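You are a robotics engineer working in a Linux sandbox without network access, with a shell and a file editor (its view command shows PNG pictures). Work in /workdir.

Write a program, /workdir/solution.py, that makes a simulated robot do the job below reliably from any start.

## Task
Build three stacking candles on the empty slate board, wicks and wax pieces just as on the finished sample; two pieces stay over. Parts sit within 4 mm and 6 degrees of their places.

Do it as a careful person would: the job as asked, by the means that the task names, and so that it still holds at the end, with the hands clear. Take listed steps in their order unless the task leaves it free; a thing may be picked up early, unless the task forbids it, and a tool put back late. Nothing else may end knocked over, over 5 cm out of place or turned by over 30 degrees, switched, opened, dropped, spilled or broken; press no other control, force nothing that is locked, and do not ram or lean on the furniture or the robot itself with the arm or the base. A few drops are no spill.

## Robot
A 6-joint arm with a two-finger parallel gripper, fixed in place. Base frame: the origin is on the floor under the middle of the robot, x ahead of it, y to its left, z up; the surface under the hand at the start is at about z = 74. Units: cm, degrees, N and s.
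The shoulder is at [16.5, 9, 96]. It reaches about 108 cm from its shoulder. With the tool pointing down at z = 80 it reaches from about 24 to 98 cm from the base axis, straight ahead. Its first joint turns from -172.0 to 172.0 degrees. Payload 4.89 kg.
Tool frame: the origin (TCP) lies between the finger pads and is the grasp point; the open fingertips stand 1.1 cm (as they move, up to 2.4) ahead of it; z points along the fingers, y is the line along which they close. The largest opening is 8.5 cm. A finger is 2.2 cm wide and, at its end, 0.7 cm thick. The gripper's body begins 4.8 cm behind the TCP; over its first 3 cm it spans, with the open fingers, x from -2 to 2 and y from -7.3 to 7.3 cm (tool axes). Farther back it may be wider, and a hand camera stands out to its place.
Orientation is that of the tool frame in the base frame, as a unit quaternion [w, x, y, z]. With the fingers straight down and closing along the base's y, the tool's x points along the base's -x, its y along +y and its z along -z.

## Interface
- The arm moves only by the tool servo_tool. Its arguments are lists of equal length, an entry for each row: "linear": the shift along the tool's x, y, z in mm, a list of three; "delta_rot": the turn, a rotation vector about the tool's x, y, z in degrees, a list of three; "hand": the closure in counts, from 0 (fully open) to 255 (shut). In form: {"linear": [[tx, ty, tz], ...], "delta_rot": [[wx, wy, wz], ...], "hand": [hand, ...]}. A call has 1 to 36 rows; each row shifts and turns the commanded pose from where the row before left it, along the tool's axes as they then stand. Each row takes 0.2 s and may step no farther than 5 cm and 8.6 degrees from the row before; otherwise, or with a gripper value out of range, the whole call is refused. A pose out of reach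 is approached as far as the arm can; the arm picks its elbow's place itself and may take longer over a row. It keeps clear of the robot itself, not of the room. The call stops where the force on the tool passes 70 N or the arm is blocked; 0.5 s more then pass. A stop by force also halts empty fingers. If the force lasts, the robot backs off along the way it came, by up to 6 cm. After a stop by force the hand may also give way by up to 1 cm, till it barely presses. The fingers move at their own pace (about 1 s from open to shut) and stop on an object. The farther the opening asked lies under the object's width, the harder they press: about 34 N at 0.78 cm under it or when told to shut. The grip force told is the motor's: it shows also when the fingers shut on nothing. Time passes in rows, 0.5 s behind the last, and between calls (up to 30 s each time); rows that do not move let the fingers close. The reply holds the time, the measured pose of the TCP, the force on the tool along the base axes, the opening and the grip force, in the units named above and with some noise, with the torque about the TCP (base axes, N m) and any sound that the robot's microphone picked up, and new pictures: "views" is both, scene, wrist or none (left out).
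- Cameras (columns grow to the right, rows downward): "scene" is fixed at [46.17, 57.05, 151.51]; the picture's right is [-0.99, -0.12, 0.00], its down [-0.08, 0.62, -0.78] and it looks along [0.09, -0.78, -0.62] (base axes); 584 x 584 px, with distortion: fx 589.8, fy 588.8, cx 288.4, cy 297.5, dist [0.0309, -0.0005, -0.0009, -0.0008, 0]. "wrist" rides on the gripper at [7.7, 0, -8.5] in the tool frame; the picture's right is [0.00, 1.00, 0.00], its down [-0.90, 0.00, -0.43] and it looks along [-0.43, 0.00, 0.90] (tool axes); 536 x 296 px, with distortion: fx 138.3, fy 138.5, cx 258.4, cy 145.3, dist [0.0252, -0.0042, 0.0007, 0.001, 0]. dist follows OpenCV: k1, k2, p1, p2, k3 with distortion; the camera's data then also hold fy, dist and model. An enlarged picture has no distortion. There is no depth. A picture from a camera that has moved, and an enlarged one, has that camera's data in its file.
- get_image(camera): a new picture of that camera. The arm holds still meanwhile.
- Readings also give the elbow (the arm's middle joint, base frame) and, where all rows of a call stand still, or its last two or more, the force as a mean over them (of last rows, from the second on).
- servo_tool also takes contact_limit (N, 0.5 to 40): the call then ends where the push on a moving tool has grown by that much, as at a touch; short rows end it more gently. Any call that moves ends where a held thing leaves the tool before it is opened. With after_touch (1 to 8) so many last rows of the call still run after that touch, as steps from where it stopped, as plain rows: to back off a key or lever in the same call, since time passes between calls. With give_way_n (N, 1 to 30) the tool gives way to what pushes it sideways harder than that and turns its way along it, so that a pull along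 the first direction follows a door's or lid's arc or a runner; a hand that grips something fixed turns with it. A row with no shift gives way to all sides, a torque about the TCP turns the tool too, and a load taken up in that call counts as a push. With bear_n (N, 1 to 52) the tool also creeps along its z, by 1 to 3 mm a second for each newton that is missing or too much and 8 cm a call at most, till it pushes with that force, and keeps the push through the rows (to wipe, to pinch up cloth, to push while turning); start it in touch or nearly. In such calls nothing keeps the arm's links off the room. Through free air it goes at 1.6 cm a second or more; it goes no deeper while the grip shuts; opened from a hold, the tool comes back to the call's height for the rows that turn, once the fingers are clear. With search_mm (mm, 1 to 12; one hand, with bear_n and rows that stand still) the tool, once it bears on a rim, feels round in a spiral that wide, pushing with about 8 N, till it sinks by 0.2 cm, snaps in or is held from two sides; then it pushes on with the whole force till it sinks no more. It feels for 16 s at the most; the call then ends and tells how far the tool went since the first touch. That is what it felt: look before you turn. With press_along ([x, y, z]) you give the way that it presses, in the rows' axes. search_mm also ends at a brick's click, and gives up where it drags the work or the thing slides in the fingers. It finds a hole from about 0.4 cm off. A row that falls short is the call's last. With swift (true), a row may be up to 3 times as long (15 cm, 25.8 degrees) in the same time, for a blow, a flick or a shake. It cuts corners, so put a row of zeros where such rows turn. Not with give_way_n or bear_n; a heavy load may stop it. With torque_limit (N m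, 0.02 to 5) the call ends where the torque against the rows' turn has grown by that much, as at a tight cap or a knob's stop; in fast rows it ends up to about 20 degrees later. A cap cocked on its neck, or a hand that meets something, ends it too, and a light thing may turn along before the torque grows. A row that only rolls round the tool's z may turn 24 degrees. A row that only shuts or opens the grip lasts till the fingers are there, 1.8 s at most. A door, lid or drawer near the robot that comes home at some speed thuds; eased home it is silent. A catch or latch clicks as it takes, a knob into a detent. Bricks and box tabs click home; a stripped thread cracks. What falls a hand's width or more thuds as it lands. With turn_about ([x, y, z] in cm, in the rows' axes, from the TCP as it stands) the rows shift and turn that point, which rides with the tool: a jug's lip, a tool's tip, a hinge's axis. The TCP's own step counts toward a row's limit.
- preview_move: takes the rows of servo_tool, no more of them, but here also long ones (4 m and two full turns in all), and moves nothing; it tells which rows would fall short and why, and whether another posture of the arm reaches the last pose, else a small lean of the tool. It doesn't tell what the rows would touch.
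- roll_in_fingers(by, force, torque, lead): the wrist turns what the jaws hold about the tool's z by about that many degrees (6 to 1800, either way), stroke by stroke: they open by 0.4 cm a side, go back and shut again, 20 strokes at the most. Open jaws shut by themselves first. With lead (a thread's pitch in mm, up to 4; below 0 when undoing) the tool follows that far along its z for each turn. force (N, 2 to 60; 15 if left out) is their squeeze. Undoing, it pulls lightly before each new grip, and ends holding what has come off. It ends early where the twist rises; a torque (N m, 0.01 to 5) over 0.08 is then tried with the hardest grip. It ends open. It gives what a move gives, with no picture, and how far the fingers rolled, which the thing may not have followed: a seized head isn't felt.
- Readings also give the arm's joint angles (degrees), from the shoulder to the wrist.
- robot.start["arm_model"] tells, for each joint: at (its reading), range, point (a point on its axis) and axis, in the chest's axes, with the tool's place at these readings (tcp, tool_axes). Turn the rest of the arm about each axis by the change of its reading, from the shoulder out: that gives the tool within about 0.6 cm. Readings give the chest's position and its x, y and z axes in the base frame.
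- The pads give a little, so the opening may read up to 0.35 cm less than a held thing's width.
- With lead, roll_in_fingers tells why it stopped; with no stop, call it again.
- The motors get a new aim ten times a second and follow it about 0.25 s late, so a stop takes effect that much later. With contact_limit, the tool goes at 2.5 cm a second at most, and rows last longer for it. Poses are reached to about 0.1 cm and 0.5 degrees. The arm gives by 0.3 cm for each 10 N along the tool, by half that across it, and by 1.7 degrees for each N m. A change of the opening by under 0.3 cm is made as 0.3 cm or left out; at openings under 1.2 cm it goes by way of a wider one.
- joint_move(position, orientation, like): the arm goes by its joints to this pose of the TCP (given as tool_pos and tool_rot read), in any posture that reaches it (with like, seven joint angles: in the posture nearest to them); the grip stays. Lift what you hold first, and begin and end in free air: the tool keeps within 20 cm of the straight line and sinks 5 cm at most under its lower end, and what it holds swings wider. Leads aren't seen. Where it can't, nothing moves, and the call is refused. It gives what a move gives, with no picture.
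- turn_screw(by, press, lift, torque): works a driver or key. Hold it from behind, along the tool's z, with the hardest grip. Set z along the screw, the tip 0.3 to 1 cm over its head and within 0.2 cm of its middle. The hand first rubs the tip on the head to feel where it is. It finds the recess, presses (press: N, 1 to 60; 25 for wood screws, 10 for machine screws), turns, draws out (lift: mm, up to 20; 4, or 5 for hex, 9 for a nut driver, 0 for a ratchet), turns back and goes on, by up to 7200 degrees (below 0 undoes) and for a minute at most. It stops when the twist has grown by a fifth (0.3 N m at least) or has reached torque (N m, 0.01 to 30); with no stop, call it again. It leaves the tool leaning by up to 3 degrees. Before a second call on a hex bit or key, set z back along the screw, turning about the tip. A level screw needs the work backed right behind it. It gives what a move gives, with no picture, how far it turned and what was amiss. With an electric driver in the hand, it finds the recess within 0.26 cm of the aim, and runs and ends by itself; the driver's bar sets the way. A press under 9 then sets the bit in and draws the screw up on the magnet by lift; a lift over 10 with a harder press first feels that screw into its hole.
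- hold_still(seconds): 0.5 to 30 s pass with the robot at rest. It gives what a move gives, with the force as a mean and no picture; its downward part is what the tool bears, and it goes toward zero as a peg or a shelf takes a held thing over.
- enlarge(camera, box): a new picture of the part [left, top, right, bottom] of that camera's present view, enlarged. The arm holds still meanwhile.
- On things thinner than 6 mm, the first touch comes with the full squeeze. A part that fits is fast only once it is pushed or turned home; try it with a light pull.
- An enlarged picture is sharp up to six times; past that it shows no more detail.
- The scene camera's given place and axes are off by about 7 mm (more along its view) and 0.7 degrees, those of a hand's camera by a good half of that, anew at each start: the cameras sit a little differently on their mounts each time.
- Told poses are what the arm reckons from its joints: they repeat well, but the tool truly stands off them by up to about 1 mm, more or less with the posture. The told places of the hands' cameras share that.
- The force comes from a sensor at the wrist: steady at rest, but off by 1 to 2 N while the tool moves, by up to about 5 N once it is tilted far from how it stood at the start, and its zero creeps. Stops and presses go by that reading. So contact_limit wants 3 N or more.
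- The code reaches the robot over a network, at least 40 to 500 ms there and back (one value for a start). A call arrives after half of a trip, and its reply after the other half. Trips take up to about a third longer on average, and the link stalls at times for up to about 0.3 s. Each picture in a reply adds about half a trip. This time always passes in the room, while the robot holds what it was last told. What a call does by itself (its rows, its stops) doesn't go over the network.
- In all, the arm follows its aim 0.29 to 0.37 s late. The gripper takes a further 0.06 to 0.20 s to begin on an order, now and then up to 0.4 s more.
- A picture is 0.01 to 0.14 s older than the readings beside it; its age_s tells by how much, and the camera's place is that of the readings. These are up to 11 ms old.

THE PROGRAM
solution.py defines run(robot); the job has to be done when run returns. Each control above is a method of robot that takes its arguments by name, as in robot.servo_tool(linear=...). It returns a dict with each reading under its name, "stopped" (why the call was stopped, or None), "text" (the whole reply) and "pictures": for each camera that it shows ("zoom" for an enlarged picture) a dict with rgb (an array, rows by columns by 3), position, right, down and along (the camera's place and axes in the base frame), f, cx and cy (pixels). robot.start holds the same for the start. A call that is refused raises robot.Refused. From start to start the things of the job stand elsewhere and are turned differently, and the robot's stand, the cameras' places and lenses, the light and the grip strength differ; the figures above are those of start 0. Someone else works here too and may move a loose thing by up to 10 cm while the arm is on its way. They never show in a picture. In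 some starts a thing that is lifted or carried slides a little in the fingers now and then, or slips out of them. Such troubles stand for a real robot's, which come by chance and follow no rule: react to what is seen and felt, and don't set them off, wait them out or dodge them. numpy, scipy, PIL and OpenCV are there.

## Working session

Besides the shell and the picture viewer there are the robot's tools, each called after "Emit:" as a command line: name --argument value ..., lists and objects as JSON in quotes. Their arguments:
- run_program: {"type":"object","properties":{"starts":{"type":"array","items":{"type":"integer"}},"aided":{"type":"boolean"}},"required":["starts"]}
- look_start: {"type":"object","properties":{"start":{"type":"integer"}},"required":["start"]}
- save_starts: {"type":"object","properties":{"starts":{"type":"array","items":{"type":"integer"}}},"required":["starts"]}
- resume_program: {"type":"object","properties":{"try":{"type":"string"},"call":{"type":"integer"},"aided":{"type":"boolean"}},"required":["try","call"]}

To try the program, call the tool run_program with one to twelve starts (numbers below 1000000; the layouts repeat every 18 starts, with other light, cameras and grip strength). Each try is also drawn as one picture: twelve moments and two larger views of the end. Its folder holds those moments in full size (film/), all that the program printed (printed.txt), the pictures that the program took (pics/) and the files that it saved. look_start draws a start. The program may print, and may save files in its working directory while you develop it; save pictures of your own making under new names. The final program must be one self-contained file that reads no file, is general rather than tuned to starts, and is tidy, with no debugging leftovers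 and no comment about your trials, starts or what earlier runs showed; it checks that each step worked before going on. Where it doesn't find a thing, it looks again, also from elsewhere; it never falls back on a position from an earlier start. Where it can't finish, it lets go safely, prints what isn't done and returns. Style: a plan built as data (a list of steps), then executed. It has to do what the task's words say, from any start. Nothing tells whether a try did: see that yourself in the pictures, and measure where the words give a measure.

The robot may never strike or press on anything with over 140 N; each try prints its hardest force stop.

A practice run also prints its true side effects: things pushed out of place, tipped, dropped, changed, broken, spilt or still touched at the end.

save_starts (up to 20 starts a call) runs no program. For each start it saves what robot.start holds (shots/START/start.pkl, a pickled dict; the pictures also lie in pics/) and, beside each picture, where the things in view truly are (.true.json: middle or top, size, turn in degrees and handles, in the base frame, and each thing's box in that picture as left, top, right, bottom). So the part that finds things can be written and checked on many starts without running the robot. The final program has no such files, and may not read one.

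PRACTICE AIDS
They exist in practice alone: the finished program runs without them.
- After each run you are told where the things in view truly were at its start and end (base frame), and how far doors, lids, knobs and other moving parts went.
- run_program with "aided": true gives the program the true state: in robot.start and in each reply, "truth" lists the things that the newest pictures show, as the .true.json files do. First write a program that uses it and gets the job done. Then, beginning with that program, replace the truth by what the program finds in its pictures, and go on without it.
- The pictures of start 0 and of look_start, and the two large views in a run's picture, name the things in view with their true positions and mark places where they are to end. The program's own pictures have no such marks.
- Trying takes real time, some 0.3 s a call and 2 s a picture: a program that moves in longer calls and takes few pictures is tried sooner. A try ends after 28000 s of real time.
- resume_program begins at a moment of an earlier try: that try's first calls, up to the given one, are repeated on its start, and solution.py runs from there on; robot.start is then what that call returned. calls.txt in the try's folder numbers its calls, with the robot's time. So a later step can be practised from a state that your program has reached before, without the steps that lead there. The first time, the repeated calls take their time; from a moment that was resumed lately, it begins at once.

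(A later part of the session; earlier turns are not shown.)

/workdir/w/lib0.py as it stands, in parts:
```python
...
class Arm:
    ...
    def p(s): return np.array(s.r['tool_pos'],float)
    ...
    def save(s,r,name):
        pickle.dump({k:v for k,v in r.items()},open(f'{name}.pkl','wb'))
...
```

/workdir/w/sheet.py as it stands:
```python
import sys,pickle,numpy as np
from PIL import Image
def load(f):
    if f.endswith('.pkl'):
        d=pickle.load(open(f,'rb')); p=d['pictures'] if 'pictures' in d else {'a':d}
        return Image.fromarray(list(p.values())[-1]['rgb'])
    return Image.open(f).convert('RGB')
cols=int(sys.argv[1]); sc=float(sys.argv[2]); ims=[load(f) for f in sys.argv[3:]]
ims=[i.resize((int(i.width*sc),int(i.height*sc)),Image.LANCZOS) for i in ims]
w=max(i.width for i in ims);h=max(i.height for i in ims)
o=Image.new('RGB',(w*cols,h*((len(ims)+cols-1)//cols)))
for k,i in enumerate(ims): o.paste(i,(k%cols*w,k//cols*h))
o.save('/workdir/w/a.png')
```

```bash
cd /workdir/runs/005_start10; cut -c1-220 printed.txt | sed -e "s/\['stopped.*'arm'\]//" | head -42; python3 ../../w/sheet.py 3 1 sv0.pkl sv1.pkl sv2.pkl sv3.pkl wall0.pkl wall3.pkl cal?.pkl
```

```text
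move [ 21.53 -43.74 110.  ] err [-0.01 -0.02  0.04] [ 0.106 -0.044  0.284] F [0.7, 0.0, -0.1] w 8.53 j [-87.2, -6.2, 0.0, 102.1, 96.0, 90.1, -42.0] 2.1
move [ 55.543 -43.543 106.4  ] err [0.077 0.163 0.02 ] [ 0.026  0.361 -0.333] F [0.4, 0.3, -1.0] w 8.53 j [-52.9, 21.8, 0.0, 75.1, 96.5, 90.1, -8.1] 4.8
hold 6.0 [55.52, -43.38, 106.38] [-0.002, 0.38, 0.925, 0.002] [0.3, -0.6, -0.6]
hold 7.2 [55.52, -43.38, 106.37] [-0.002, 0.38, 0.925, 0.002] [0.4, -0.8, -1.0]
hold 8.4 [55.52, -43.38, 106.37] [-0.002, 0.38, 0.925, 0.002] [0.2, -0.7, -0.9]
zero 9.4 [55.52, -43.38, 106.38] [-0.002, 0.38, 0.925, 0.002] [0.1, -0.6, -0.5]
zero 10.4 [55.52, -43.38, 106.37] [-0.002, 0.38, 0.925, 0.002] [0.4, -0.6, -0.7]
zero 11.4 [55.52, -43.38, 106.37] [-0.002, 0.38, 0.925, 0.002] [0.1, -0.9, -0.8]
0.5 12.4 [55.52, -43.38, 106.38] [-0.002, 0.38, 0.925, 0.002] [0.0, -0.7, -0.6]
0.5 13.4 [55.43, -43.29, 106.42] [-0.002, 0.38, 0.925, 0.002] [0.0, -0.2, -0.2]
0.5 14.4 [55.43, -43.3, 106.41] [-0.002, 0.38, 0.925, 0.002] [0.3, -0.1, -0.3]
0.5 15.4 [55.36, -43.23, 106.4] [-0.002, 0.38, 0.925, 0.002] [0.8, 0.3, -0.1]
0.5 16.4 [55.37, -43.24, 106.39] [-0.002, 0.38, 0.925, 0.002] [1.0, 0.4, -0.3]
0.5 17.4 [55.32, -43.17, 106.39] [-0.002, 0.38, 0.925, 0.002] [0.3, 0.1, -0.1]
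0.2deg 18.4 [55.32, -43.18, 106.38] [-0.002, 0.38, 0.925, 0.002] [0.6, 0.2, -0.2]
0.2deg 19.4 [55.32, -43.18, 106.38] [-0.002, 0.38, 0.925, 0.002] [0.6, 0.4, -0.3]
0.2deg 20.4 [55.34, -43.19, 106.37] [-0.006, 0.38, 0.925, 0.003] [0.5, 0.4, -0.4]
0.2deg 21.4 [55.33, -43.18, 106.38] [-0.006, 0.38, 0.925, 0.003] [0.4, 0.5, -0.3]
move [ 55.543 -43.543 106.4  ] err [-0.033  0.013  0.11 ] [-0.124  0.3    0.178] F [0.5, -0.3, 0.0] w 8.53 j [-53.1, 21.8, 0.0, 75.2, 96.6, 89.9, -7.9] 22.4
move [ 55.543 -43.543 106.4  ] err [ 0.017 -0.037 -0.02 ] [-0.088 -0.212 -0.333] F [-0.1, 0.4, -0.2] w 8.53 j [-53.1, 21.6, 0.0, 75.6, 97.5, 89.8, -8.4] 23.4
move [ 55.543 -43.543 106.4  ] err [-0.043  0.043 -0.09 ] [-0.132 -0.318  0.178] F [0.3, 0.4, -0.7] w 8.53 j [-53.1, 21.5, 0.0, 76.0, 97.7, 89.8, -7.9] 24.4
move [ 87.363 -11.723 104.4  ] err [ 0.067  0.013 -0.12 ] [0.449 0.186 0.178] F [-0.1, -0.2, 0.1] w 8.53 j [-17.5, 49.9, 0.0, 32.6, 82.1, 90.3, 27.7] 27.6
sv0  [ 7.826  0.075 -8.543] [-0.  1.  0.] [-0.43  -0.     0.903] 222.1
move [ 80.292  -4.652 101.4  ] err [-0.002 -0.008 -0.01 ] [-0.098 -0.209 -0.026] F [-0.2, 0.1, -0.8] w 8.53 j [-8.3, 27.2, 0.0, 86.4, 138.7, 107.4, 32.6] 30.9
wall0  [ 7.73   0.065 -8.636] [-0.001  1.    -0.001] [-0.429  0.001  0.903] 140.4
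move [ 69.685 -29.401 104.4  ] err [-0.115  0.051 -0.11 ] [-0.442  0.431  0.028] F [0.5, 0.3, -0.9] w 8.53 j [-36.0, 28.0, 0.0, 69.3, 97.0, 89.5, 9.0] 34.6
sv1  [ 7.808  0.038 -8.533] [ 0.     1.    -0.001] [-0.43   0.001  0.903] 222.1
move [ 52.008 -47.079 104.4  ] err [-0.118  0.099  0.   ] [-0.194 -0.168  0.028] F [-0.3, 0.5, -0.3] w 8.53 j [-57.5, 21.6, 0.0, 78.6, 100.4, 89.8, -12.5] 38.4
sv2  [ 7.775  0.057 -8.555] [ 0.  1. -0.] [-0.429  0.     0.903] 222.1
move [ 34.33  -64.756 104.4  ] err [ 0.    -0.054  0.02 ] [-0.38   0.281  0.028] F [-0.2, 0.2, -0.3] w 8.53 j [-77.4, 29.1, 0.0, 67.5, 96.2, 89.9, -32.4] 42.1
sv3  [ 7.844  0.045 -8.533] [0.    1.    0.001] [-0.431 -0.001  0.902] 222.1
move [ 27.259 -57.685 101.4  ] err [-0.089  0.005 -0.03 ] [ 0.149 -0.191 -0.092] F [0.1, -0.5, -0.2] w 8.53 j [-90.9, 7.6, 0.0, 112.4, 142.2, 68.9, -41.8] 45.4
wall3  [ 7.725  0.065 -8.592] [-0.     1.     0.001] [-0.429 -0.001  0.903] 140.4
move [ 57.664 -45.664 104.4  ] err [-0.004 -0.116 -0.02 ] [-0.044 -0.106  0.284] F [-0.5, 0.9, -0.5] w 8.53 j [-52.8, 26.4, 0.0, 71.7, 98.2, 90.0, -7.4] 50.3
move [ 59.079 -47.079  88.4  ] err [ 0.041  0.069 -0.08 ] [-0.044 -0.106 -0.227] F [0.7, 0.5, -0.3] w 8.53 j [-52.4, 35.7, 0.0, 81.6, 117.4, 90.0, -7.6] 53.0
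cal0  [ 7.805  0.066 -8.564] [-0.001  1.     0.   ] [-0.429 -0.     0.903] 303.7
move [ 59.079 -47.079  88.4  ] err [-0.079 -0.011  0.01 ] [-0.046  0.376 -0.18 ] F [-0.1, 0.0, -1.9] w 8.53 j [-54.4, 30.9, 0.0, 108.5, 173.7, 84.7, -7.9] 56.3
cal1  [ 7.689  0.059 -8.602] [-0.001  1.    -0.   ] [-0.429 -0.     0.903] 305.0
move [ 59.079 -47.079  81.4  ] err [ 0.071 -0.011  0.03 ] [ 0.224 -0.209  0.206] F [0.4, 0.0, -1.2] w 8.53 j [-54.2, 39.2, 0.0, 109.4, 183.4, 85.0, -7.2] 59.0
cal2  [ 7.705  0.059 -8.595] [-0.002  1.     0.   ] [-0.43  -0.001  0.903] 303.7
move [ 59.079 -47.079  96.4  ] err [0.001 0.089 0.06 ] [-0.279 -0.043 -0.086] F [0.0, 0.2, -1.0] w 8.53 j [-47.1, 25.7, 0.0, 97.2, 149.1, 105.6, 29.1] 62.5
cal3  [ 7.724 -0.044 -8.607] [ 0.001  1.    -0.   ] [-0.429  0.     0.903] 307.2
```

View /workdir/w/a.png

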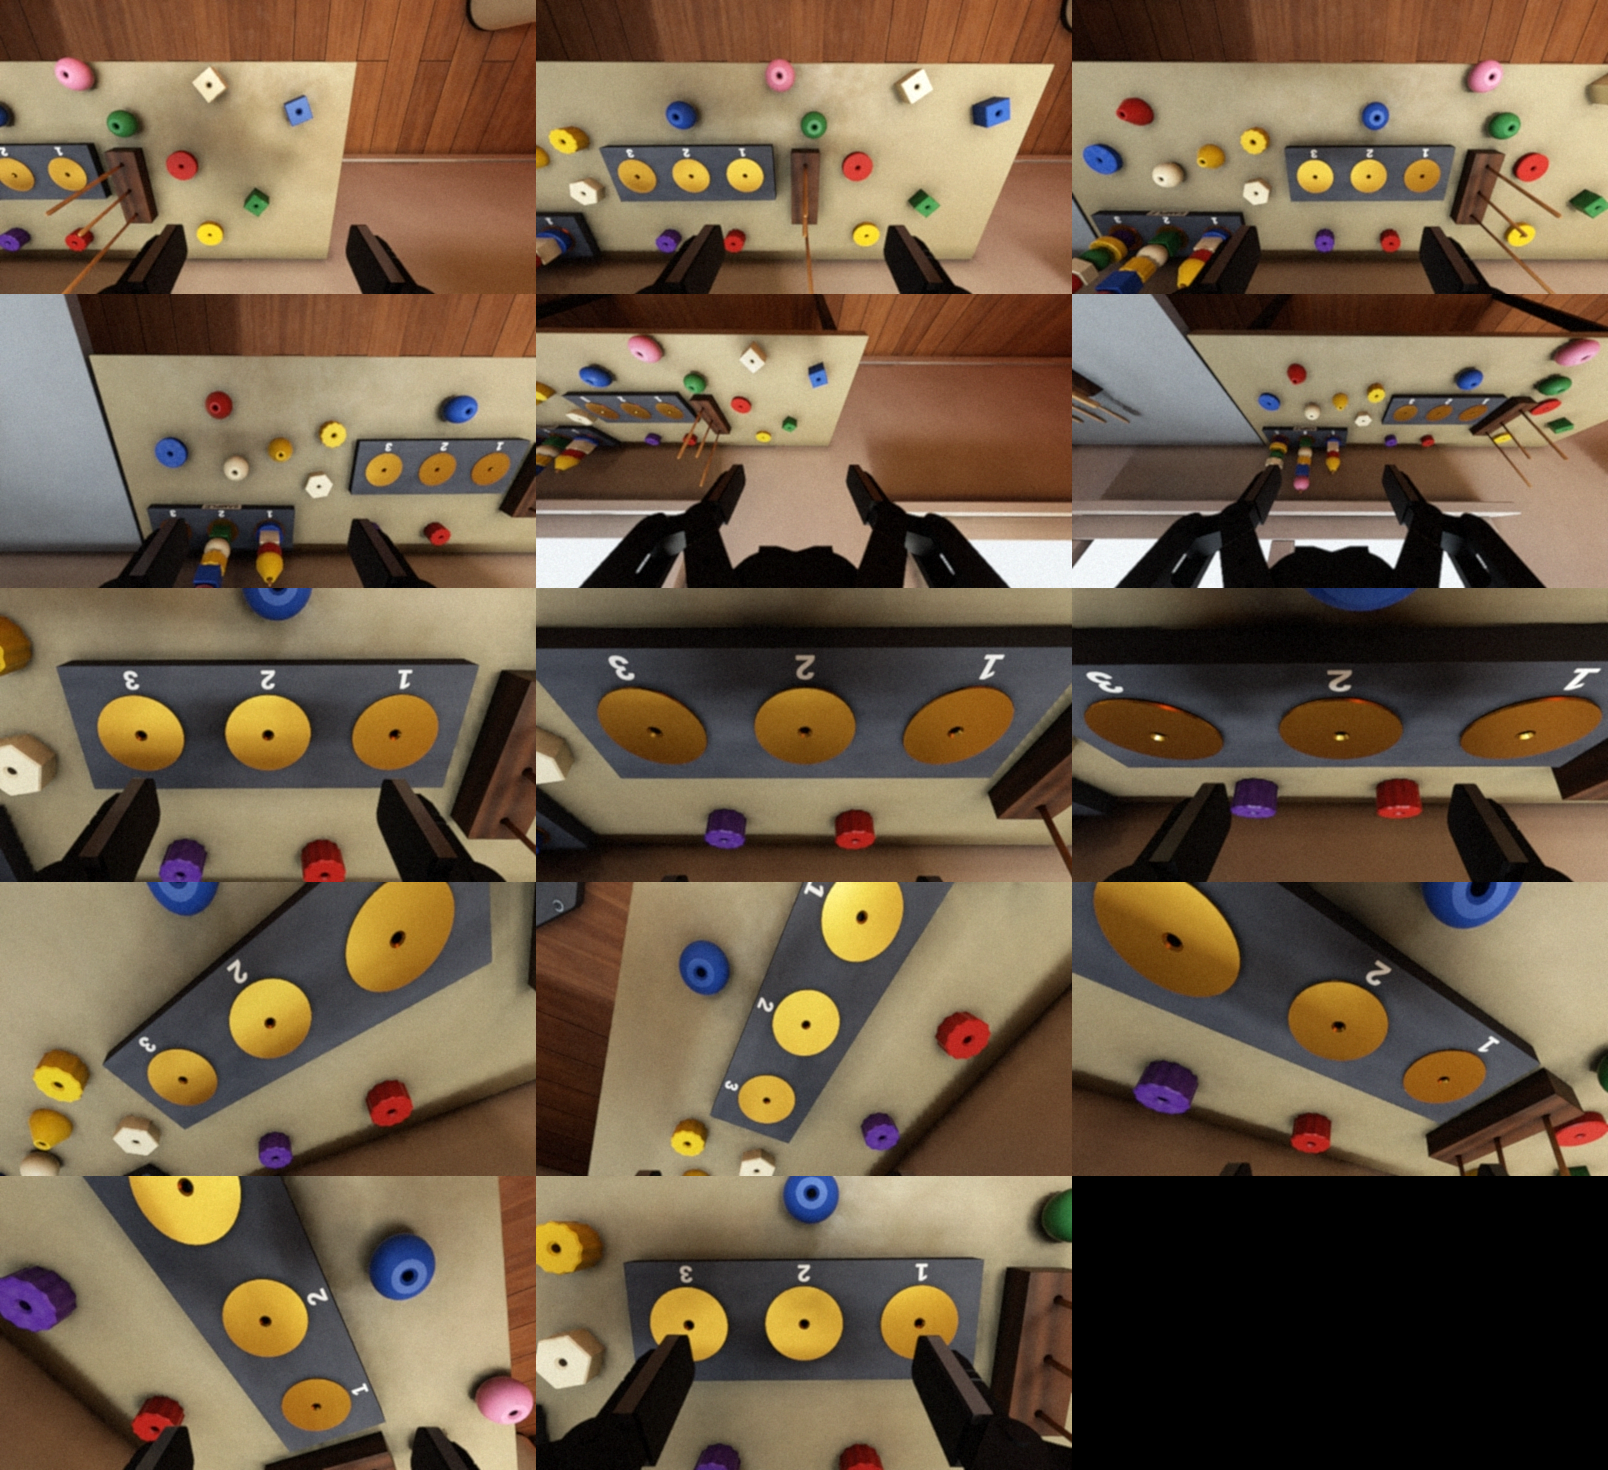

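```bash
cd /workdir; cat > w/geo.py <<'E'
import pickle,numpy as np,cv2
from PIL import Image
np.set_printoptions(precision=2,suppress=True,linewidth=200)
def L(f): return list(pickle.load(open(f,'rb'))['pictures'].values())[-1]
def ray(p,u,v):
    x=(u-p['cx'])/p['f'];y=(v-p['cy'])/p.get('fy',p['f'])
    if 'dist' in p:
        x,y=cv2.undistortPoints(np.array([[[x,y]]]),np.eye(3),np.array(p['dist']))[0,0]
    d=p['along']+x*p['right']+y*p['down']; return p['position'],d/np.linalg.norm(d)
def onz(p,u,v,z):
    o,d=ray(p,u,v); return o+d*(z-o[2])/d[2]
def tri(rs):
    A=sum(np.eye(3)-np.outer(d,d) for o,d in rs); b=sum((np.eye(3)-np.outer(d,d))@o for o,d in rs)
    P=np.linalg.solve(A,b); return P,[np.linalg.norm(np.cross(P-o,d)) for o,d in rs]
U=np.array([[-1,-1,0],[1,-1,0],[0,0,2**.5]])/2**.5
E
cat > w/t.py <<'E'
from geo import *
import json
# sill corners from scene pictures of all starts, in a frame at the table's rear-left corner
S={s:pickle.load(open(f'/workdir/shots/{s}/start.pkl','rb'))['pictures']['scene'] for s in range(18)}
for s,pts in {10:[(616-584,966-584),(648-584,812-584),(1125-584,970-584),(1106-584,826-584)],13:[(648-584,383),(742-584,502),(1110-584,245),(1015-584,180)],0:[(5,381),(102,552),(571,251),(474,200)],7:[(584-584,455),(763-584,583),(1106-584,171),(975-584,125)]}.items():
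    print(s,[U@onz(S[s],*p,74) for p in pts])
im=Image.new('RGB',(1600,800))
for i,(s,b) in enumerate({0:(160,150,260,250),10:(160,150,260,250)}.items()):
    im.paste(Image.fromarray(S[s]['rgb']).crop(b).resize((800,800),Image.BICUBIC),(800*i,0))
im.save('a.png')
E
cd w; python3 t.py
```

```text
10 [array([-66.96,  61.14,  74.  ]), array([-66.87, 101.48,  74.  ]), array([49.68, 61.34, 74.  ]), array([51.5 , 98.58, 74.  ])]
13 [array([-69.79,  95.37,  74.  ]), array([-70.29,  56.68,  74.  ]), array([47.08, 58.33, 74.  ]), array([49.1 , 94.21, 74.  ])]
0 [array([-67.38,  81.05,  74.  ]), array([-67.26,  40.64,  74.  ]), array([49.28, 41.92, 74.  ]), array([51.18, 71.08, 74.  ])]
7 [array([-67.88,  76.54,  74.  ]), array([-67.52,  40.27,  74.  ]), array([44.24, 37.98, 74.  ]), array([42.54, 69.55, 74.  ])]
```

View /workdir/w/a.png

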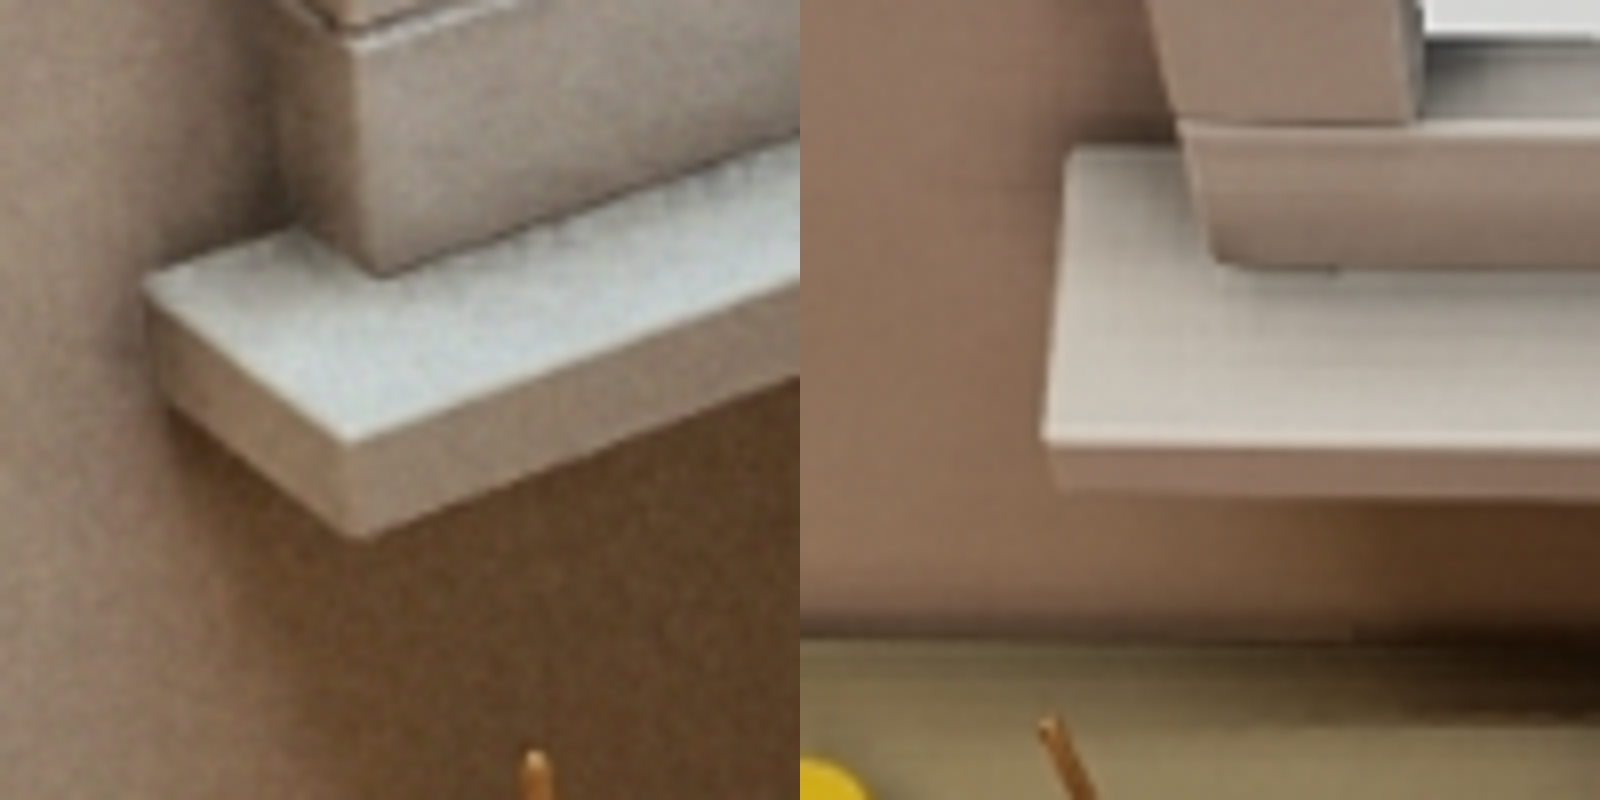

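```bash
cd /workdir/w; cat > t.py <<'E'
from geo import *
S={s:pickle.load(open(f'/workdir/shots/{s}/start.pkl','rb'))['pictures']['scene'] for s in range(18)}
def shift(r,d): return r[0]+d,r[1]
# frame: table's front-left corner
c0=onz(S[0],5,381,74); c10=onz(S[10],64,228,74)
for n,a,b in (('front top',(345,440),(245,440)),('front bot',(358,540),(260,492)),('rear top',(145,288),(270,150))):
    r0=shift(ray(S[0],160+a[0]/8-.5,150+a[1]/8-.5),-c0*[1,1,0]); r1=shift(ray(S[10],160+b[0]/8-.5,150+b[1]/8-.5),-c10*[1,1,0])
    P,e=tri([r0,r1]); print(n,U@P,e)
R='/workdir/runs/005_start10/'
res=0.1; uu,vv=np.meshgrid(np.arange(-80,65,res),np.arange(110,50,-res))
out=[]
for f in ('sv0','sv3'):
    p=L(R+f+'.pkl'); P=uu[...,None]*U[0]+vv[...,None]*U[1]+[0,0,74]-p['position']
    z=P@p['along']; out.append(cv2.remap(p['rgb'],(p['cx']+p['f']*(P@p['right'])/z).astype('f4'),(p['cy']+p['f']*(P@p['down'])/z).astype('f4'),cv2.INTER_CUBIC))
Image.fromarray(np.vstack(out)).save('a.png')
w3=L(R+'wall3.pkl'); r1=ray(S[10],160+245/8-.5,150+440/8-.5)
for px in ((448,220),(428,208)):
    P,e=tri([r1,ray(w3,*px)]); print(U@P,e)
E
python3 t.py
```

```text
front top [ 38.23  -8.94 100.35] [np.float64(0.11010079933227414), np.float64(0.11010079933228725)]
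front bot [38.2  -9.03 97.94] [np.float64(0.06670707584611957), np.float64(0.06670707584611596)]
rear top [ 38.24  -0.19 100.4 ] [np.float64(0.018987552402338594), np.float64(0.01898755240232648)]
[-28.77  92.07 100.37] [np.float64(0.38314244820193594), np.float64(0.3831424482019207)]
[-29.37  94.97  96.61] [np.float64(0.17761386780698646), np.float64(0.17761386780698138)]
```

View /workdir/w/a.png

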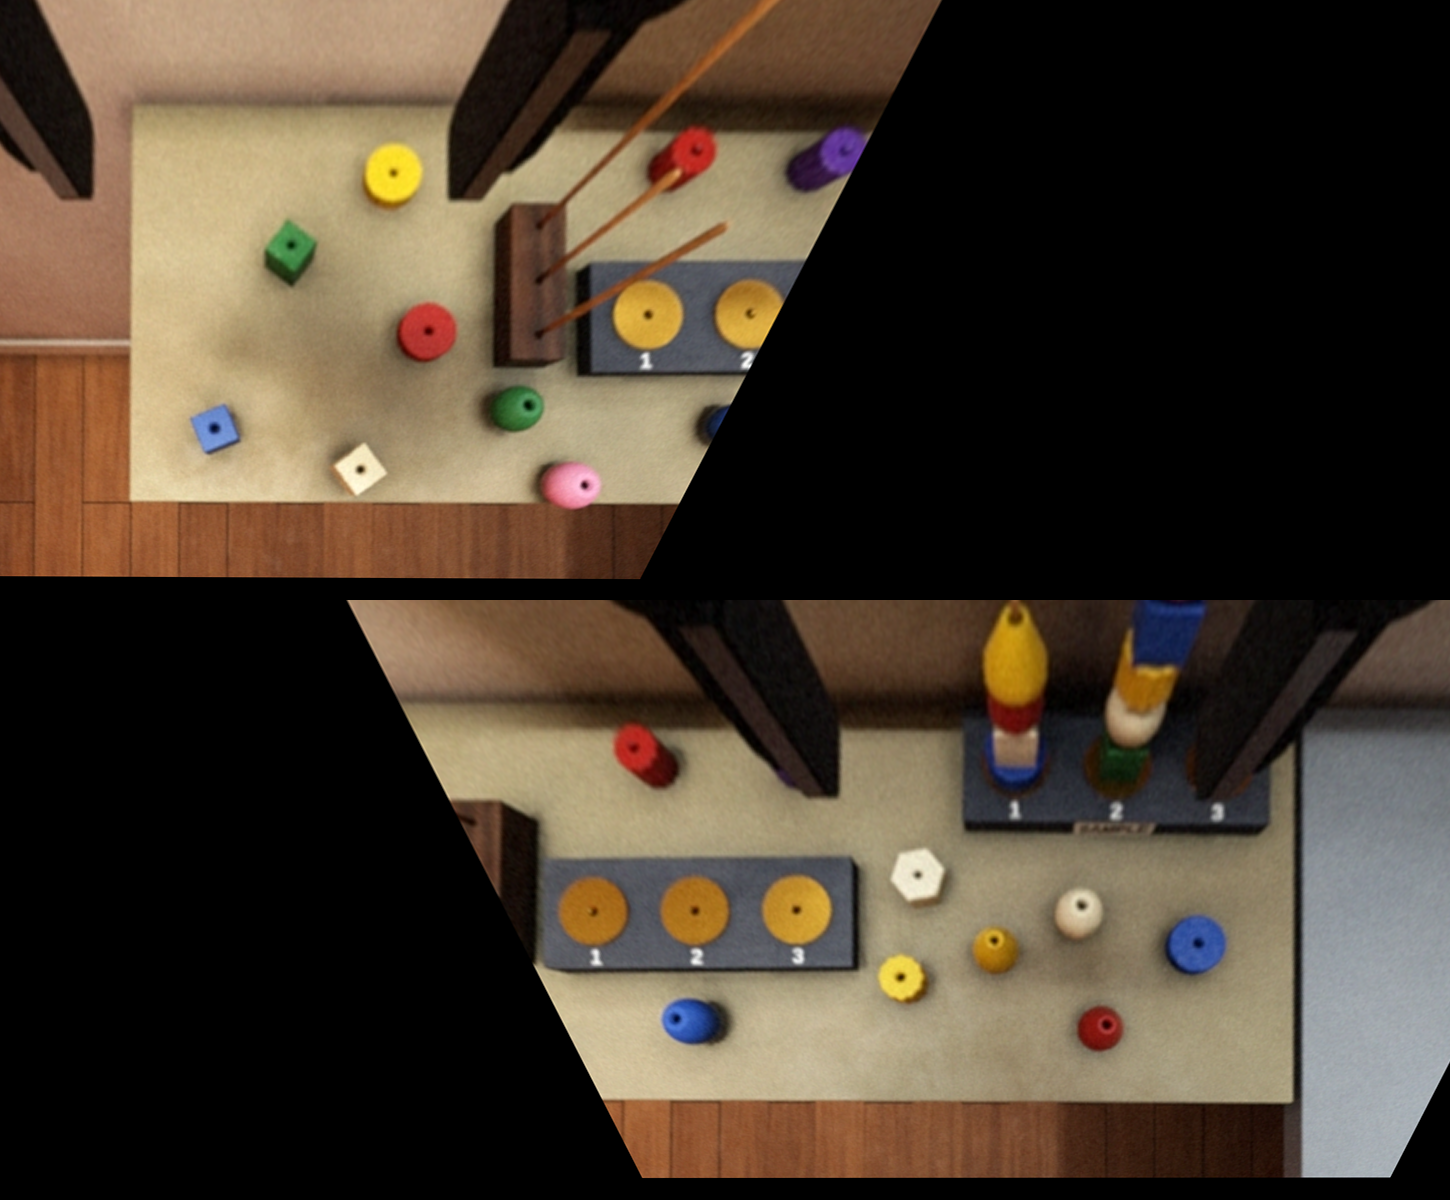

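```bash
cd /workdir/w; cat > cal.py <<'E'
from geo import *
import sys
from scipy.optimize import least_squares
from scipy.spatial.transform import Rotation as Ro
np.set_printoptions(precision=3)
R='/workdir/runs/005_start10/'
D=[pickle.load(open(R+f'cal{k}.pkl','rb')) for k in range(8)]
def cam(d,x,mode):
    p=d['pictures']['zoom']; Rc=np.stack([p['right'],p['down'],p['along']],1); u,_,vt=np.linalg.svd(Rc); Rc=u@vt
    if mode=='tool': pc=np.array(d['arm']['tool_pos'])+Rc@(np.array([0,-(7.7*.903-8.5*.429),-(7.7*.429+8.5*.903)])+x[:3])
    else: pc=p['position']+Rc@x[:3]
    return pc,Rc@Ro.from_rotvec(x[3:6]).as_matrix(),p['f'],np.array([p['cx'],p['cy']])
def pr(c,P,s=1):
    q=(P-c[0])@c[1]; return c[3]+c[2]*s*q[...,:2]/q[...,2:]
a=np.linspace(0,2*np.pi,60,endpoint=False); ring=np.stack([np.cos(a),np.sin(a),0*a],1)
def pts(x,c):
    ax=np.array([np.cos(x[9]),np.sin(x[9]),0]); P=np.concatenate([x[6:9]+k*x[10]*ax+x[11]*ring for k in (-1,0,1)])
    n=np.tile(ring,(3,1)); near=((c[0]-P)*n).sum(1)>0
    return P-near[:,None]*[0,0,x[12]],n
for mode in ('tool','cam'):
  for free in (0,1):
    x=np.array([0,0,0,0,0,0,61.2,-49.2,76.4,np.radians(-134),9.5,3.2,0.0,1.0])
    for it,Ls in enumerate((22,14,8,4,3)):
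        obs=[]
        for d in D:
            c=cam(d,x,mode); P,n=pts(x,c); uv=pr(c,P); t=pr(c,P+.01*np.cross([0,0,1],n))-uv; nn=np.stack([t[:,1],-t[:,0]],1); nn/=np.linalg.norm(nn,axis=1)[:,None]
            nn*=np.sign(((pr(c,P+.01*n)-uv)*nn).sum(1))[:,None]
            im=d['pictures']['zoom']['rgb'].astype('f4'); g=cv2.GaussianBlur(im[...,0]-im[...,2],(0,0),.8)
            s=np.arange(-Ls,Ls+.1,.5); q=uv[:,None]+s[None,:,None]*nn[:,None]
            v=cv2.remap(g,q[...,0].astype('f4'),q[...,1].astype('f4'),cv2.INTER_LINEAR,borderValue=np.nan)
            gr=-np.gradient(v,axis=1); ok=np.isfinite(gr).all(1); gr=np.nan_to_num(gr); i=gr.argmax(1).clip(1,len(s)-2); r=np.arange(len(i))
            off=.5*(gr[r,i-1]-gr[r,i+1])/(gr[r,i-1]-2*gr[r,i]+gr[r,i+1]-1e-6); ok&=(gr[r,i]>3)&(abs(off)<1)
            obs.append((ok,uv+(s[i]+.5*off)[:,None]*nn,nn))
        def f(x):
            o=[]
            for d,(ok,m,nn) in zip(D,obs):
                c=cam(d,x,mode); o.append(((pr(c,pts(x,c)[0],x[13])-m)*nn).sum(1)[ok])
            return np.concatenate(o+[[(x[13]-1)*(1 if free else 1e5)]])
        r=least_squares(f,x,loss='cauchy',f_scale=max(.5,Ls/8)); x=r.x
    print(mode,free,x,np.degrees(x[3:6]),np.degrees(x[9]),np.median(abs(r.fun)),np.sqrt(np.mean(r.fun.clip(-2,2)**2)))
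E
python3 cal.py
```

```text
tool 0 [  0.052  -0.009   0.292  -0.003   0.004  -0.004  61.282 -49.151  76.386  -2.344   9.502   3.172   0.058   1.   ] [-0.181  0.216 -0.25 ] -134.31977952462873 0.22766243089600657 0.3404779714736013
tool 1 [  0.045  -0.025   0.172  -0.003   0.004  -0.004  61.274 -49.157  76.374  -2.344   9.506   3.173   0.065   1.006] [-0.194  0.217 -0.252] -134.30768232012318 0.19982912864568975 0.3237428382658036
cam 0 [  0.025   0.011   0.236  -0.003   0.005  -0.005  61.222 -49.032  76.516  -2.344   9.497   3.171   0.059   1.   ] [-0.157  0.274 -0.273] -134.28760364753586 0.2107976283704536 0.35723802461258836
cam 1 [  0.022  -0.013   0.1    -0.003   0.005  -0.005  61.215 -49.037  76.504  -2.344   9.499   3.17    0.066   1.007] [-0.186  0.265 -0.273] -134.27471468158782 0.2060378345261315 0.3249933714815812
```

```bash
cd /workdir; cat > w/lib1.py <<'E'
import numpy as np, pickle, time
from scipy.spatial.transform import Rotation as Ro
np.set_printoptions(precision=2,suppress=True,linewidth=200)
Z=np.array([0,0,1.])
def rot_of(r):
    q=r['tool_rot']; return Ro.from_quat([q[1],q[2],q[3],q[0]]).as_matrix()
def orient(az,tilt):
    a=np.radians(az);t=np.radians(tilt)
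    h=np.array([np.cos(a),np.sin(a),0]); up=np.array([0,0,1.])
    z=h*np.sin(t)-up*np.cos(t); x=-h*np.cos(t)-up*np.sin(t)
    return np.stack([x,np.cross(z,x),z],1)
def tip(w): return 2.4-5.7+np.sqrt(5.7**2-(w/2-.57)**2)
class Arm:
    def __init__(s,robot):
        s.robot=robot; s.r=robot.start; s.hand=0; s.cp=s.p; s.cR=s.R
    @property
    def p(s): return np.array(s.r['tool_pos'],float)
    @property
    def R(s): return rot_of(s.r)
    def move(s,p,R=None,step=4.0,turn=7.0,**kw):
        p=np.array(p,float); R=s.cR if R is None else R
        p0,R0=s.cp,s.cR
        rv=Ro.from_matrix(R0.T@R).as_rotvec()
        n=int(max(1,np.ceil(np.linalg.norm(p-p0)/step),np.ceil(np.degrees(np.linalg.norm(rv))/turn)))
        lin=[(( R0@Ro.from_rotvec(rv*i/n).as_matrix()).T@(p-p0)/n*10).tolist() for i in range(n)]+[[0,0,0]]*2
        rot=[np.degrees(rv/n).tolist()]*n+[[0,0,0]]*2
        s.cp,s.cR=p,R
        for i in range(0,len(lin),36):
            s.r=s.robot.servo_tool(linear=lin[i:i+36],delta_rot=rot[i:i+36],hand=[s.hand]*len(lin[i:i+36]),**kw)
            if s.r['stopped']: print('STOP',s.r['stopped']); s.cp,s.cR=s.p,s.R; break
        print('move',p,'err',s.p-p,np.degrees(Ro.from_matrix(R.T@s.R).as_rotvec()),'F',s.r['ft_force'],'w',s.r['width'],s.r['clock'],[k for k in s.r if k not in KEYS])
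        return s.r
    def grip(s,w):
        s.hand=int(np.clip(255-w*30,0,255)); s.r=s.robot.servo_tool(linear=[[0,0,0]],delta_rot=[[0,0,0]],hand=[s.hand]); print('grip',w,s.r['width'],s.r['grasp_force'],s.r['ft_force'],s.r['clock']); return s.r
    def snap(s,name,P=None,z=1):
        R=s.R; pic=dict(position=s.p+R@[7.7,0,-8.5],right=R@[0,1,0],down=R@[-.903,0,-.429],along=R@[-.429,0,.903],f=138.3,cx=258.4,cy=145.3)
        c=proj(pic,P) if P is not None else np.array([268,148])
        box=np.clip([c[0]-268/z,c[1]-148/z,c[0]+268/z,c[1]+148/z],0,[536,296,536,296])
        r=s.robot.enlarge(camera='wrist',box=box.tolist())
        r['arm']={k:v for k,v in s.r.items() if k!='pictures'}
        pickle.dump(dict(r),open(name+'.pkl','wb')); return r
    def scene(s,name,P,h=60):
        c=proj(s.robot.start['pictures']['scene'],P)
        r=s.robot.enlarge(camera='scene',box=np.clip([c[0]-h,c[1]-h,c[0]+h,c[1]+h],0,584).tolist())
        pickle.dump(dict(r),open(name+'.pkl','wb')); return r
KEYS={'stopped','text','clock','tool_pos','tool_rot','ft_force','ft_torque','width','grasp_force','joint angles','elbow',"joints allow a turn about the tool's z of",'chest position','chest axes','truth','pictures'}
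def proj(pic,P):
    d=np.array(P,float)-pic['position']; z=d@pic['along']
    return np.array([pic['cx']+pic['f']*(d@pic['right'])/z,pic['cy']+pic['f']*(d@pic['down'])/z])
E
cat > w/e3.py <<'E'
def run(robot):
    A=Arm(robot); st=robot.start
    T={t['name']:t for t in st['truth']}
    C=lambda n:np.array(T[n]['centre'])
    b=np.array([61.28,-49.15,76.4]); yaw=np.radians(-134.3); u=np.array([np.cos(yaw),np.sin(yaw),0]); v=np.cross(Z,u); az=-44.3
    A.move(A.p,orient(-45,0))
    k=0
    for az_,tilt,h in ((-45,0,12),(-45,35,12),(-80,30,20),(-110,10,22),(-10,30,12),(20,10,14),(-45,-15,14)):
        if k==0: A.move(b-v*3+Z*30,orient(-45,0))
        A.move(b-v*3+[0,0,h],orient(az_,tilt)); A.snap(f'cal{k}',b,2.2); k+=1
    R=orient(az,35)
    w=C('medium wooden wick')
    A.move(b-v*12+Z*14,R)
    for i,d in enumerate((5,-5)):
        A.move(w-v*12+u*d+Z*8,R); A.snap(f'rack{i}',w+v*4,1.8)
    A.grip(2.5)
    g=w*[1,1,0]+Z*80.0; off=R[:,2]*(tip(.6)-1)
    A.move(g-off-v*4+Z*4); A.snap('w_pre',g,3)
    A.move(g-off,contact_limit=6); A.snap('w_at',g,4)
    A.grip(0); A.snap('w_grip',g,4)
    A.move(g-off+Z*4.5,step=1); A.snap('w_lift',g+Z*2,4)
    s=b+u*9.5
    hold=80-74.8
    A.move(g-off+Z*6-v*6); A.move(s-off+Z*(hold+3)-v*5); A.move(s-off+Z*(hold+.6)); A.snap('w_over',s+Z*1,5)
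    A.move(s-off+Z*(hold-2.0),contact_limit=5,step=.25); A.snap('w_in',s+Z*1,5)
    print(A.r['text'])
    A.move(A.cp+Z*.05)
    A.grip(2.5); A.move(A.cp-v*4+Z*3); r=A.snap('w_free',s+Z*6,2)
    print([t for t in r['truth'] if 'wick' in t['name']])
    A.grip(8.5)
    for i,d in enumerate((4,-4)):
        A.move(s+Z*18-v*2+u*d); A.snap(f'tip{i}',s+Z*13,3.5)
    r=robot.get_image(camera='scene'); wk=[t for t in r['truth'] if 'medium' in t['name']][0]; print(wk)
    top=s+(np.array(wk['centre'])-s)*(15.1/6.75)
    for name,wd,h,gh,paz in (('pink wax ball',4.4,3.8,1.9,az),('cream wax cube',3.4,3.4,1.65,-53)):
        g=C(name)*[1,1,0]+Z*(74+gh); Rp=orient(paz,35); off=Rp[:,2]*(tip(wd)-1); n=name[:4]
        A.move(A.cp-v*12); A.move(g+Z*15-v*3,Rp); A.grip(wd+2)
        A.move(g-off+Z*7); A.snap(n+'_pre',g,5)
        A.move(g-off,contact_limit=6); A.snap(n+'_at',g,4)
        A.grip(wd-.6); A.snap(n+'_grip',g,4)
        A.move(g-off+Z*8); A.snap(n+'_lift',g+Z*8,4)
        off=R[:,2]*(tip(wd)-1)
        A.move(top-off+Z*(gh+3)-v*12,R); A.move(top-off+Z*(gh+3)); A.snap(n+'_over',top+Z*2,3)
        A.move(top-off+Z*(gh-3),contact_limit=4,step=.3); A.snap(n+'_on',top,3)
        if A.r['stopped']: return
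        A.move(s-off+Z*(gh-.3),contact_limit=4,step=1); A.snap(n+'_seat',A.p,3); A.scene(n+'_sc',s+Z*8)
        A.move(A.cp+Z*.05); A.grip(wd+1.2); A.move(A.cp-v*5+Z*3); A.snap(n+'_done',s+Z*3,3)
        A.move(A.cp+Z*10-v*5)
        r=robot.get_image(camera='scene'); wk=[t for t in r['truth'] if 'medium' in t['name']][0]; print(wk)
        top=s+(np.array(wk['centre'])-s)*(15.1/6.75)
E
cat w/lib1.py w/e3.py > solution.py
```

```text
(no output)
```

Emit:
run_program --starts '[10]' --aided true

```text
start 10: the program ran to its end; ended at 147 s after 96 calls; force stops 0; side effects: stack wick medium on the floor; picture: runs/006_start10/film.png
truly, at the start (base frame, cm): slate candle board middle [61.2, -49.2, 75.2], turned -134.0 degrees; short wooden wick middle [77.5, -37.1, 81.9], turned -136.0 degrees; blue wax disc middle [26.0, -80.8, 74.8], turned -132.0 degrees; cream wax cube middle [76.6, -13.1, 75.7], turned 37.0 degrees; red ribbed wax drum middle [75.7, -55.9, 75.4], turned 148.0 degrees; yellow wax cone middle [39.3, -66.9, 75.8], turned 35.0 degrees; long wooden wick middle [81.1, -40.2, 84.7], turned -136.0 degrees; green wax cube middle [95.6, -23.0, 75.7], turned -127.0 degrees; cream wax ball middle [35.9, -74.6, 75.9], turned -9.0 degrees; yellow ribbed wax drum middle [43.2, -58.5, 75.4], turned 77.0 degrees; blue wax cube middle [88.6, -6.3, 75.7], turned 113.0 degrees; pink wax ball middle [61.5, -26.3, 75.9], turned -179.0 degrees; medium wooden wick middle [74.1, -33.6, 83.2], turned -136.0 degrees; purple ribbed wax drum middle [66.0, -65.6, 75.4], turned 164.0 degrees; yellow wax disc middle [94.3, -35.7, 74.8], turned 161.0 degrees; green wax ball middle [70.2, -27.7, 75.9], turned -138.0 degrees
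truly, at the end (base frame, cm): slate candle board middle [58.7, -47.2, 75.2], turned -148.0 degrees; short wooden wick middle [77.6, -37.2, 81.9], turned -135.0 degrees; blue wax disc middle [26.0, -80.8, 74.8], turned -132.0 degrees; cream wax cube middle [46.5, -44.4, 75.7], turned 33.0 degrees; red ribbed wax drum middle [75.7, -55.9, 75.4], turned 148.0 degrees; yellow wax cone middle [39.3, -66.9, 75.8], turned 35.0 degrees; long wooden wick middle [81.1, -40.2, 84.7], turned -135.0 degrees; green wax cube middle [95.6, -23.0, 75.7], turned -127.0 degrees; cream wax ball middle [35.9, -74.6, 75.9], turned -9.0 degrees; yellow ribbed wax drum middle [43.2, -58.5, 75.4], turned 77.0 degrees; blue wax cube middle [88.6, -6.3, 75.7], turned 113.0 degrees; pink wax ball middle [61.5, -35.1, 75.9], turned -178.0 degrees; medium wooden wick middle [40.1, -35.9, 70.0], turned -148.0 degrees; purple ribbed wax drum middle [66.0, -65.6, 75.4], turned 164.0 degrees; yellow wax disc middle [94.3, -35.7, 74.8], turned 161.0 degrees; green wax ball middle [70.2, -27.7, 75.9], turned -138.0 degrees
.48  79.  ] err [-0.09  0.07  0.04] [0.   0.06 0.06] F [0.3, 0.5, -1.2] w 3.85 99.7 ['mean force']
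grip 5.6000000000000005 5.65 0.0 [0.7, 0.5, -1.5] 101.1
move [ 50.59 -51.99  82.  ] err [-0.01  0.06  0.1 ] [-0.04 -0.04  0.07] F [0.3, 0.2, -1.0] w 5.65 102.8 ['mean force']
move [ 47.01 -48.5   92.  ] err [0.03 0.01 0.11] [-0.04 -0.04  0.07] F [0.2, 0.4, -1.5] w 5.65 104.9 ['mean force']
{'name': 'medium wooden wick', 'centre': [54.8, -56.2, 83.3], 'size': [0.6, 0.6, 16.7], 'yaw': -136.0, 'tilt': 2, 'foot_top_z': [74.9, 91.6]}
move [ 38.42 -40.12  92.  ] err [ 0.01 -0.    0.18] [0.   0.06 0.06] F [0.4, -0.3, -1.8] w 5.65 107.2 ['mean force']
move [ 74.45 -11.    90.65] err [-0.01  0.03  0.18] [ 0.06  0.22 -0.1 ] F [-0.3, 0.2, -0.6] w 5.65 110.8 ['mean force']
grip 5.4 5.33 0.1 [-0.3, 0.1, -0.8] 112.4
move [ 76.16 -12.51  83.7 ] err [-0.04  0.05  0.16] [ 0.06  0.22 -0.1 ] F [-0.7, 0.5, -0.6] w 5.33 114.0 ['mean force']
move [ 76.16 -12.51  76.7 ] err [-0.03  0.06  0.12] [ 0.06  0.22 -0.1 ] F [0.0, 0.2, -1.7] w 5.33 118.3 ['mean force']
grip 2.8 4.88 23.1 [-0.2, 0.8, -0.6] 120.0
move [ 76.16 -12.51  84.7 ] err [-0.04  0.07  0.09] [ 0.06  0.22 -0.1 ] F [-0.4, 0.7, -1.5] w 4.88 121.9 ['mean force']
move [ 45.88 -47.61  97.54] err [-0.01  0.03  0.19] [0.42 0.03 0.2 ] F [0.4, 0.2, -2.0] w 4.88 126.0 ['mean force']
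move [ 54.46 -55.99  97.54] err [ 0.02 -0.02  0.12] [0.42 0.03 0.2 ] F [0.2, 0.5, -1.8] w 4.88 128.0 ['mean force']
move [ 54.46 -55.99  91.54] err [0.03 0.   0.06] [0.42 0.03 0.2 ] F [0.2, 0.7, -1.0] w 4.88 133.5 ['mean force']
STOP stopped in row 15: the force on the tool changed by as much as was asked; the commanded pose now lies on the row's line, as far along as the tool got
move [ 54.12 -55.43  78.8 ] err [ 0.01 -0.06  0.44] [0.42 0.03 0.2 ] F [0.3, 0.4, -0.9] w 4.88 139.9 ['mean force', 'stopped in row 15']
move [ 54.13 -55.49  79.29] err [ 0.    0.   -0.04] [0. 0. 0.] F [0.3, 0.4, -1.0] w 4.88 142.0 ['mean force']
grip 4.6 4.88 8.2 [0.2, 0.3, -1.6] 143.6
move [ 50.55 -52.    82.29] err [ 0.13 -0.16  0.03] [-0.11 -0.22 -0.07] F [3.9, -4.8, -2.2] w 4.85 145.2 ['mean force']
STOP stopped in row 5: the held thing left the tool; the commanded pose is now the measured one
move [ 46.97 -48.51  92.29] err [-0.04  0.03  0.01] [-0.04 -0.1   0.01] F [0.3, 0.4, -2.4] w 4.53 146.8 ['mean force', 'stopped in row 5']
{'name': 'medium wooden wick', 'centre': [44.6, -40.7, 74.3], 'size': [0.6, 0.6, 16.7], 'yaw': -154.0, 'tilt': 115, 'foot_top_z': [70.5, 78.1]}
```

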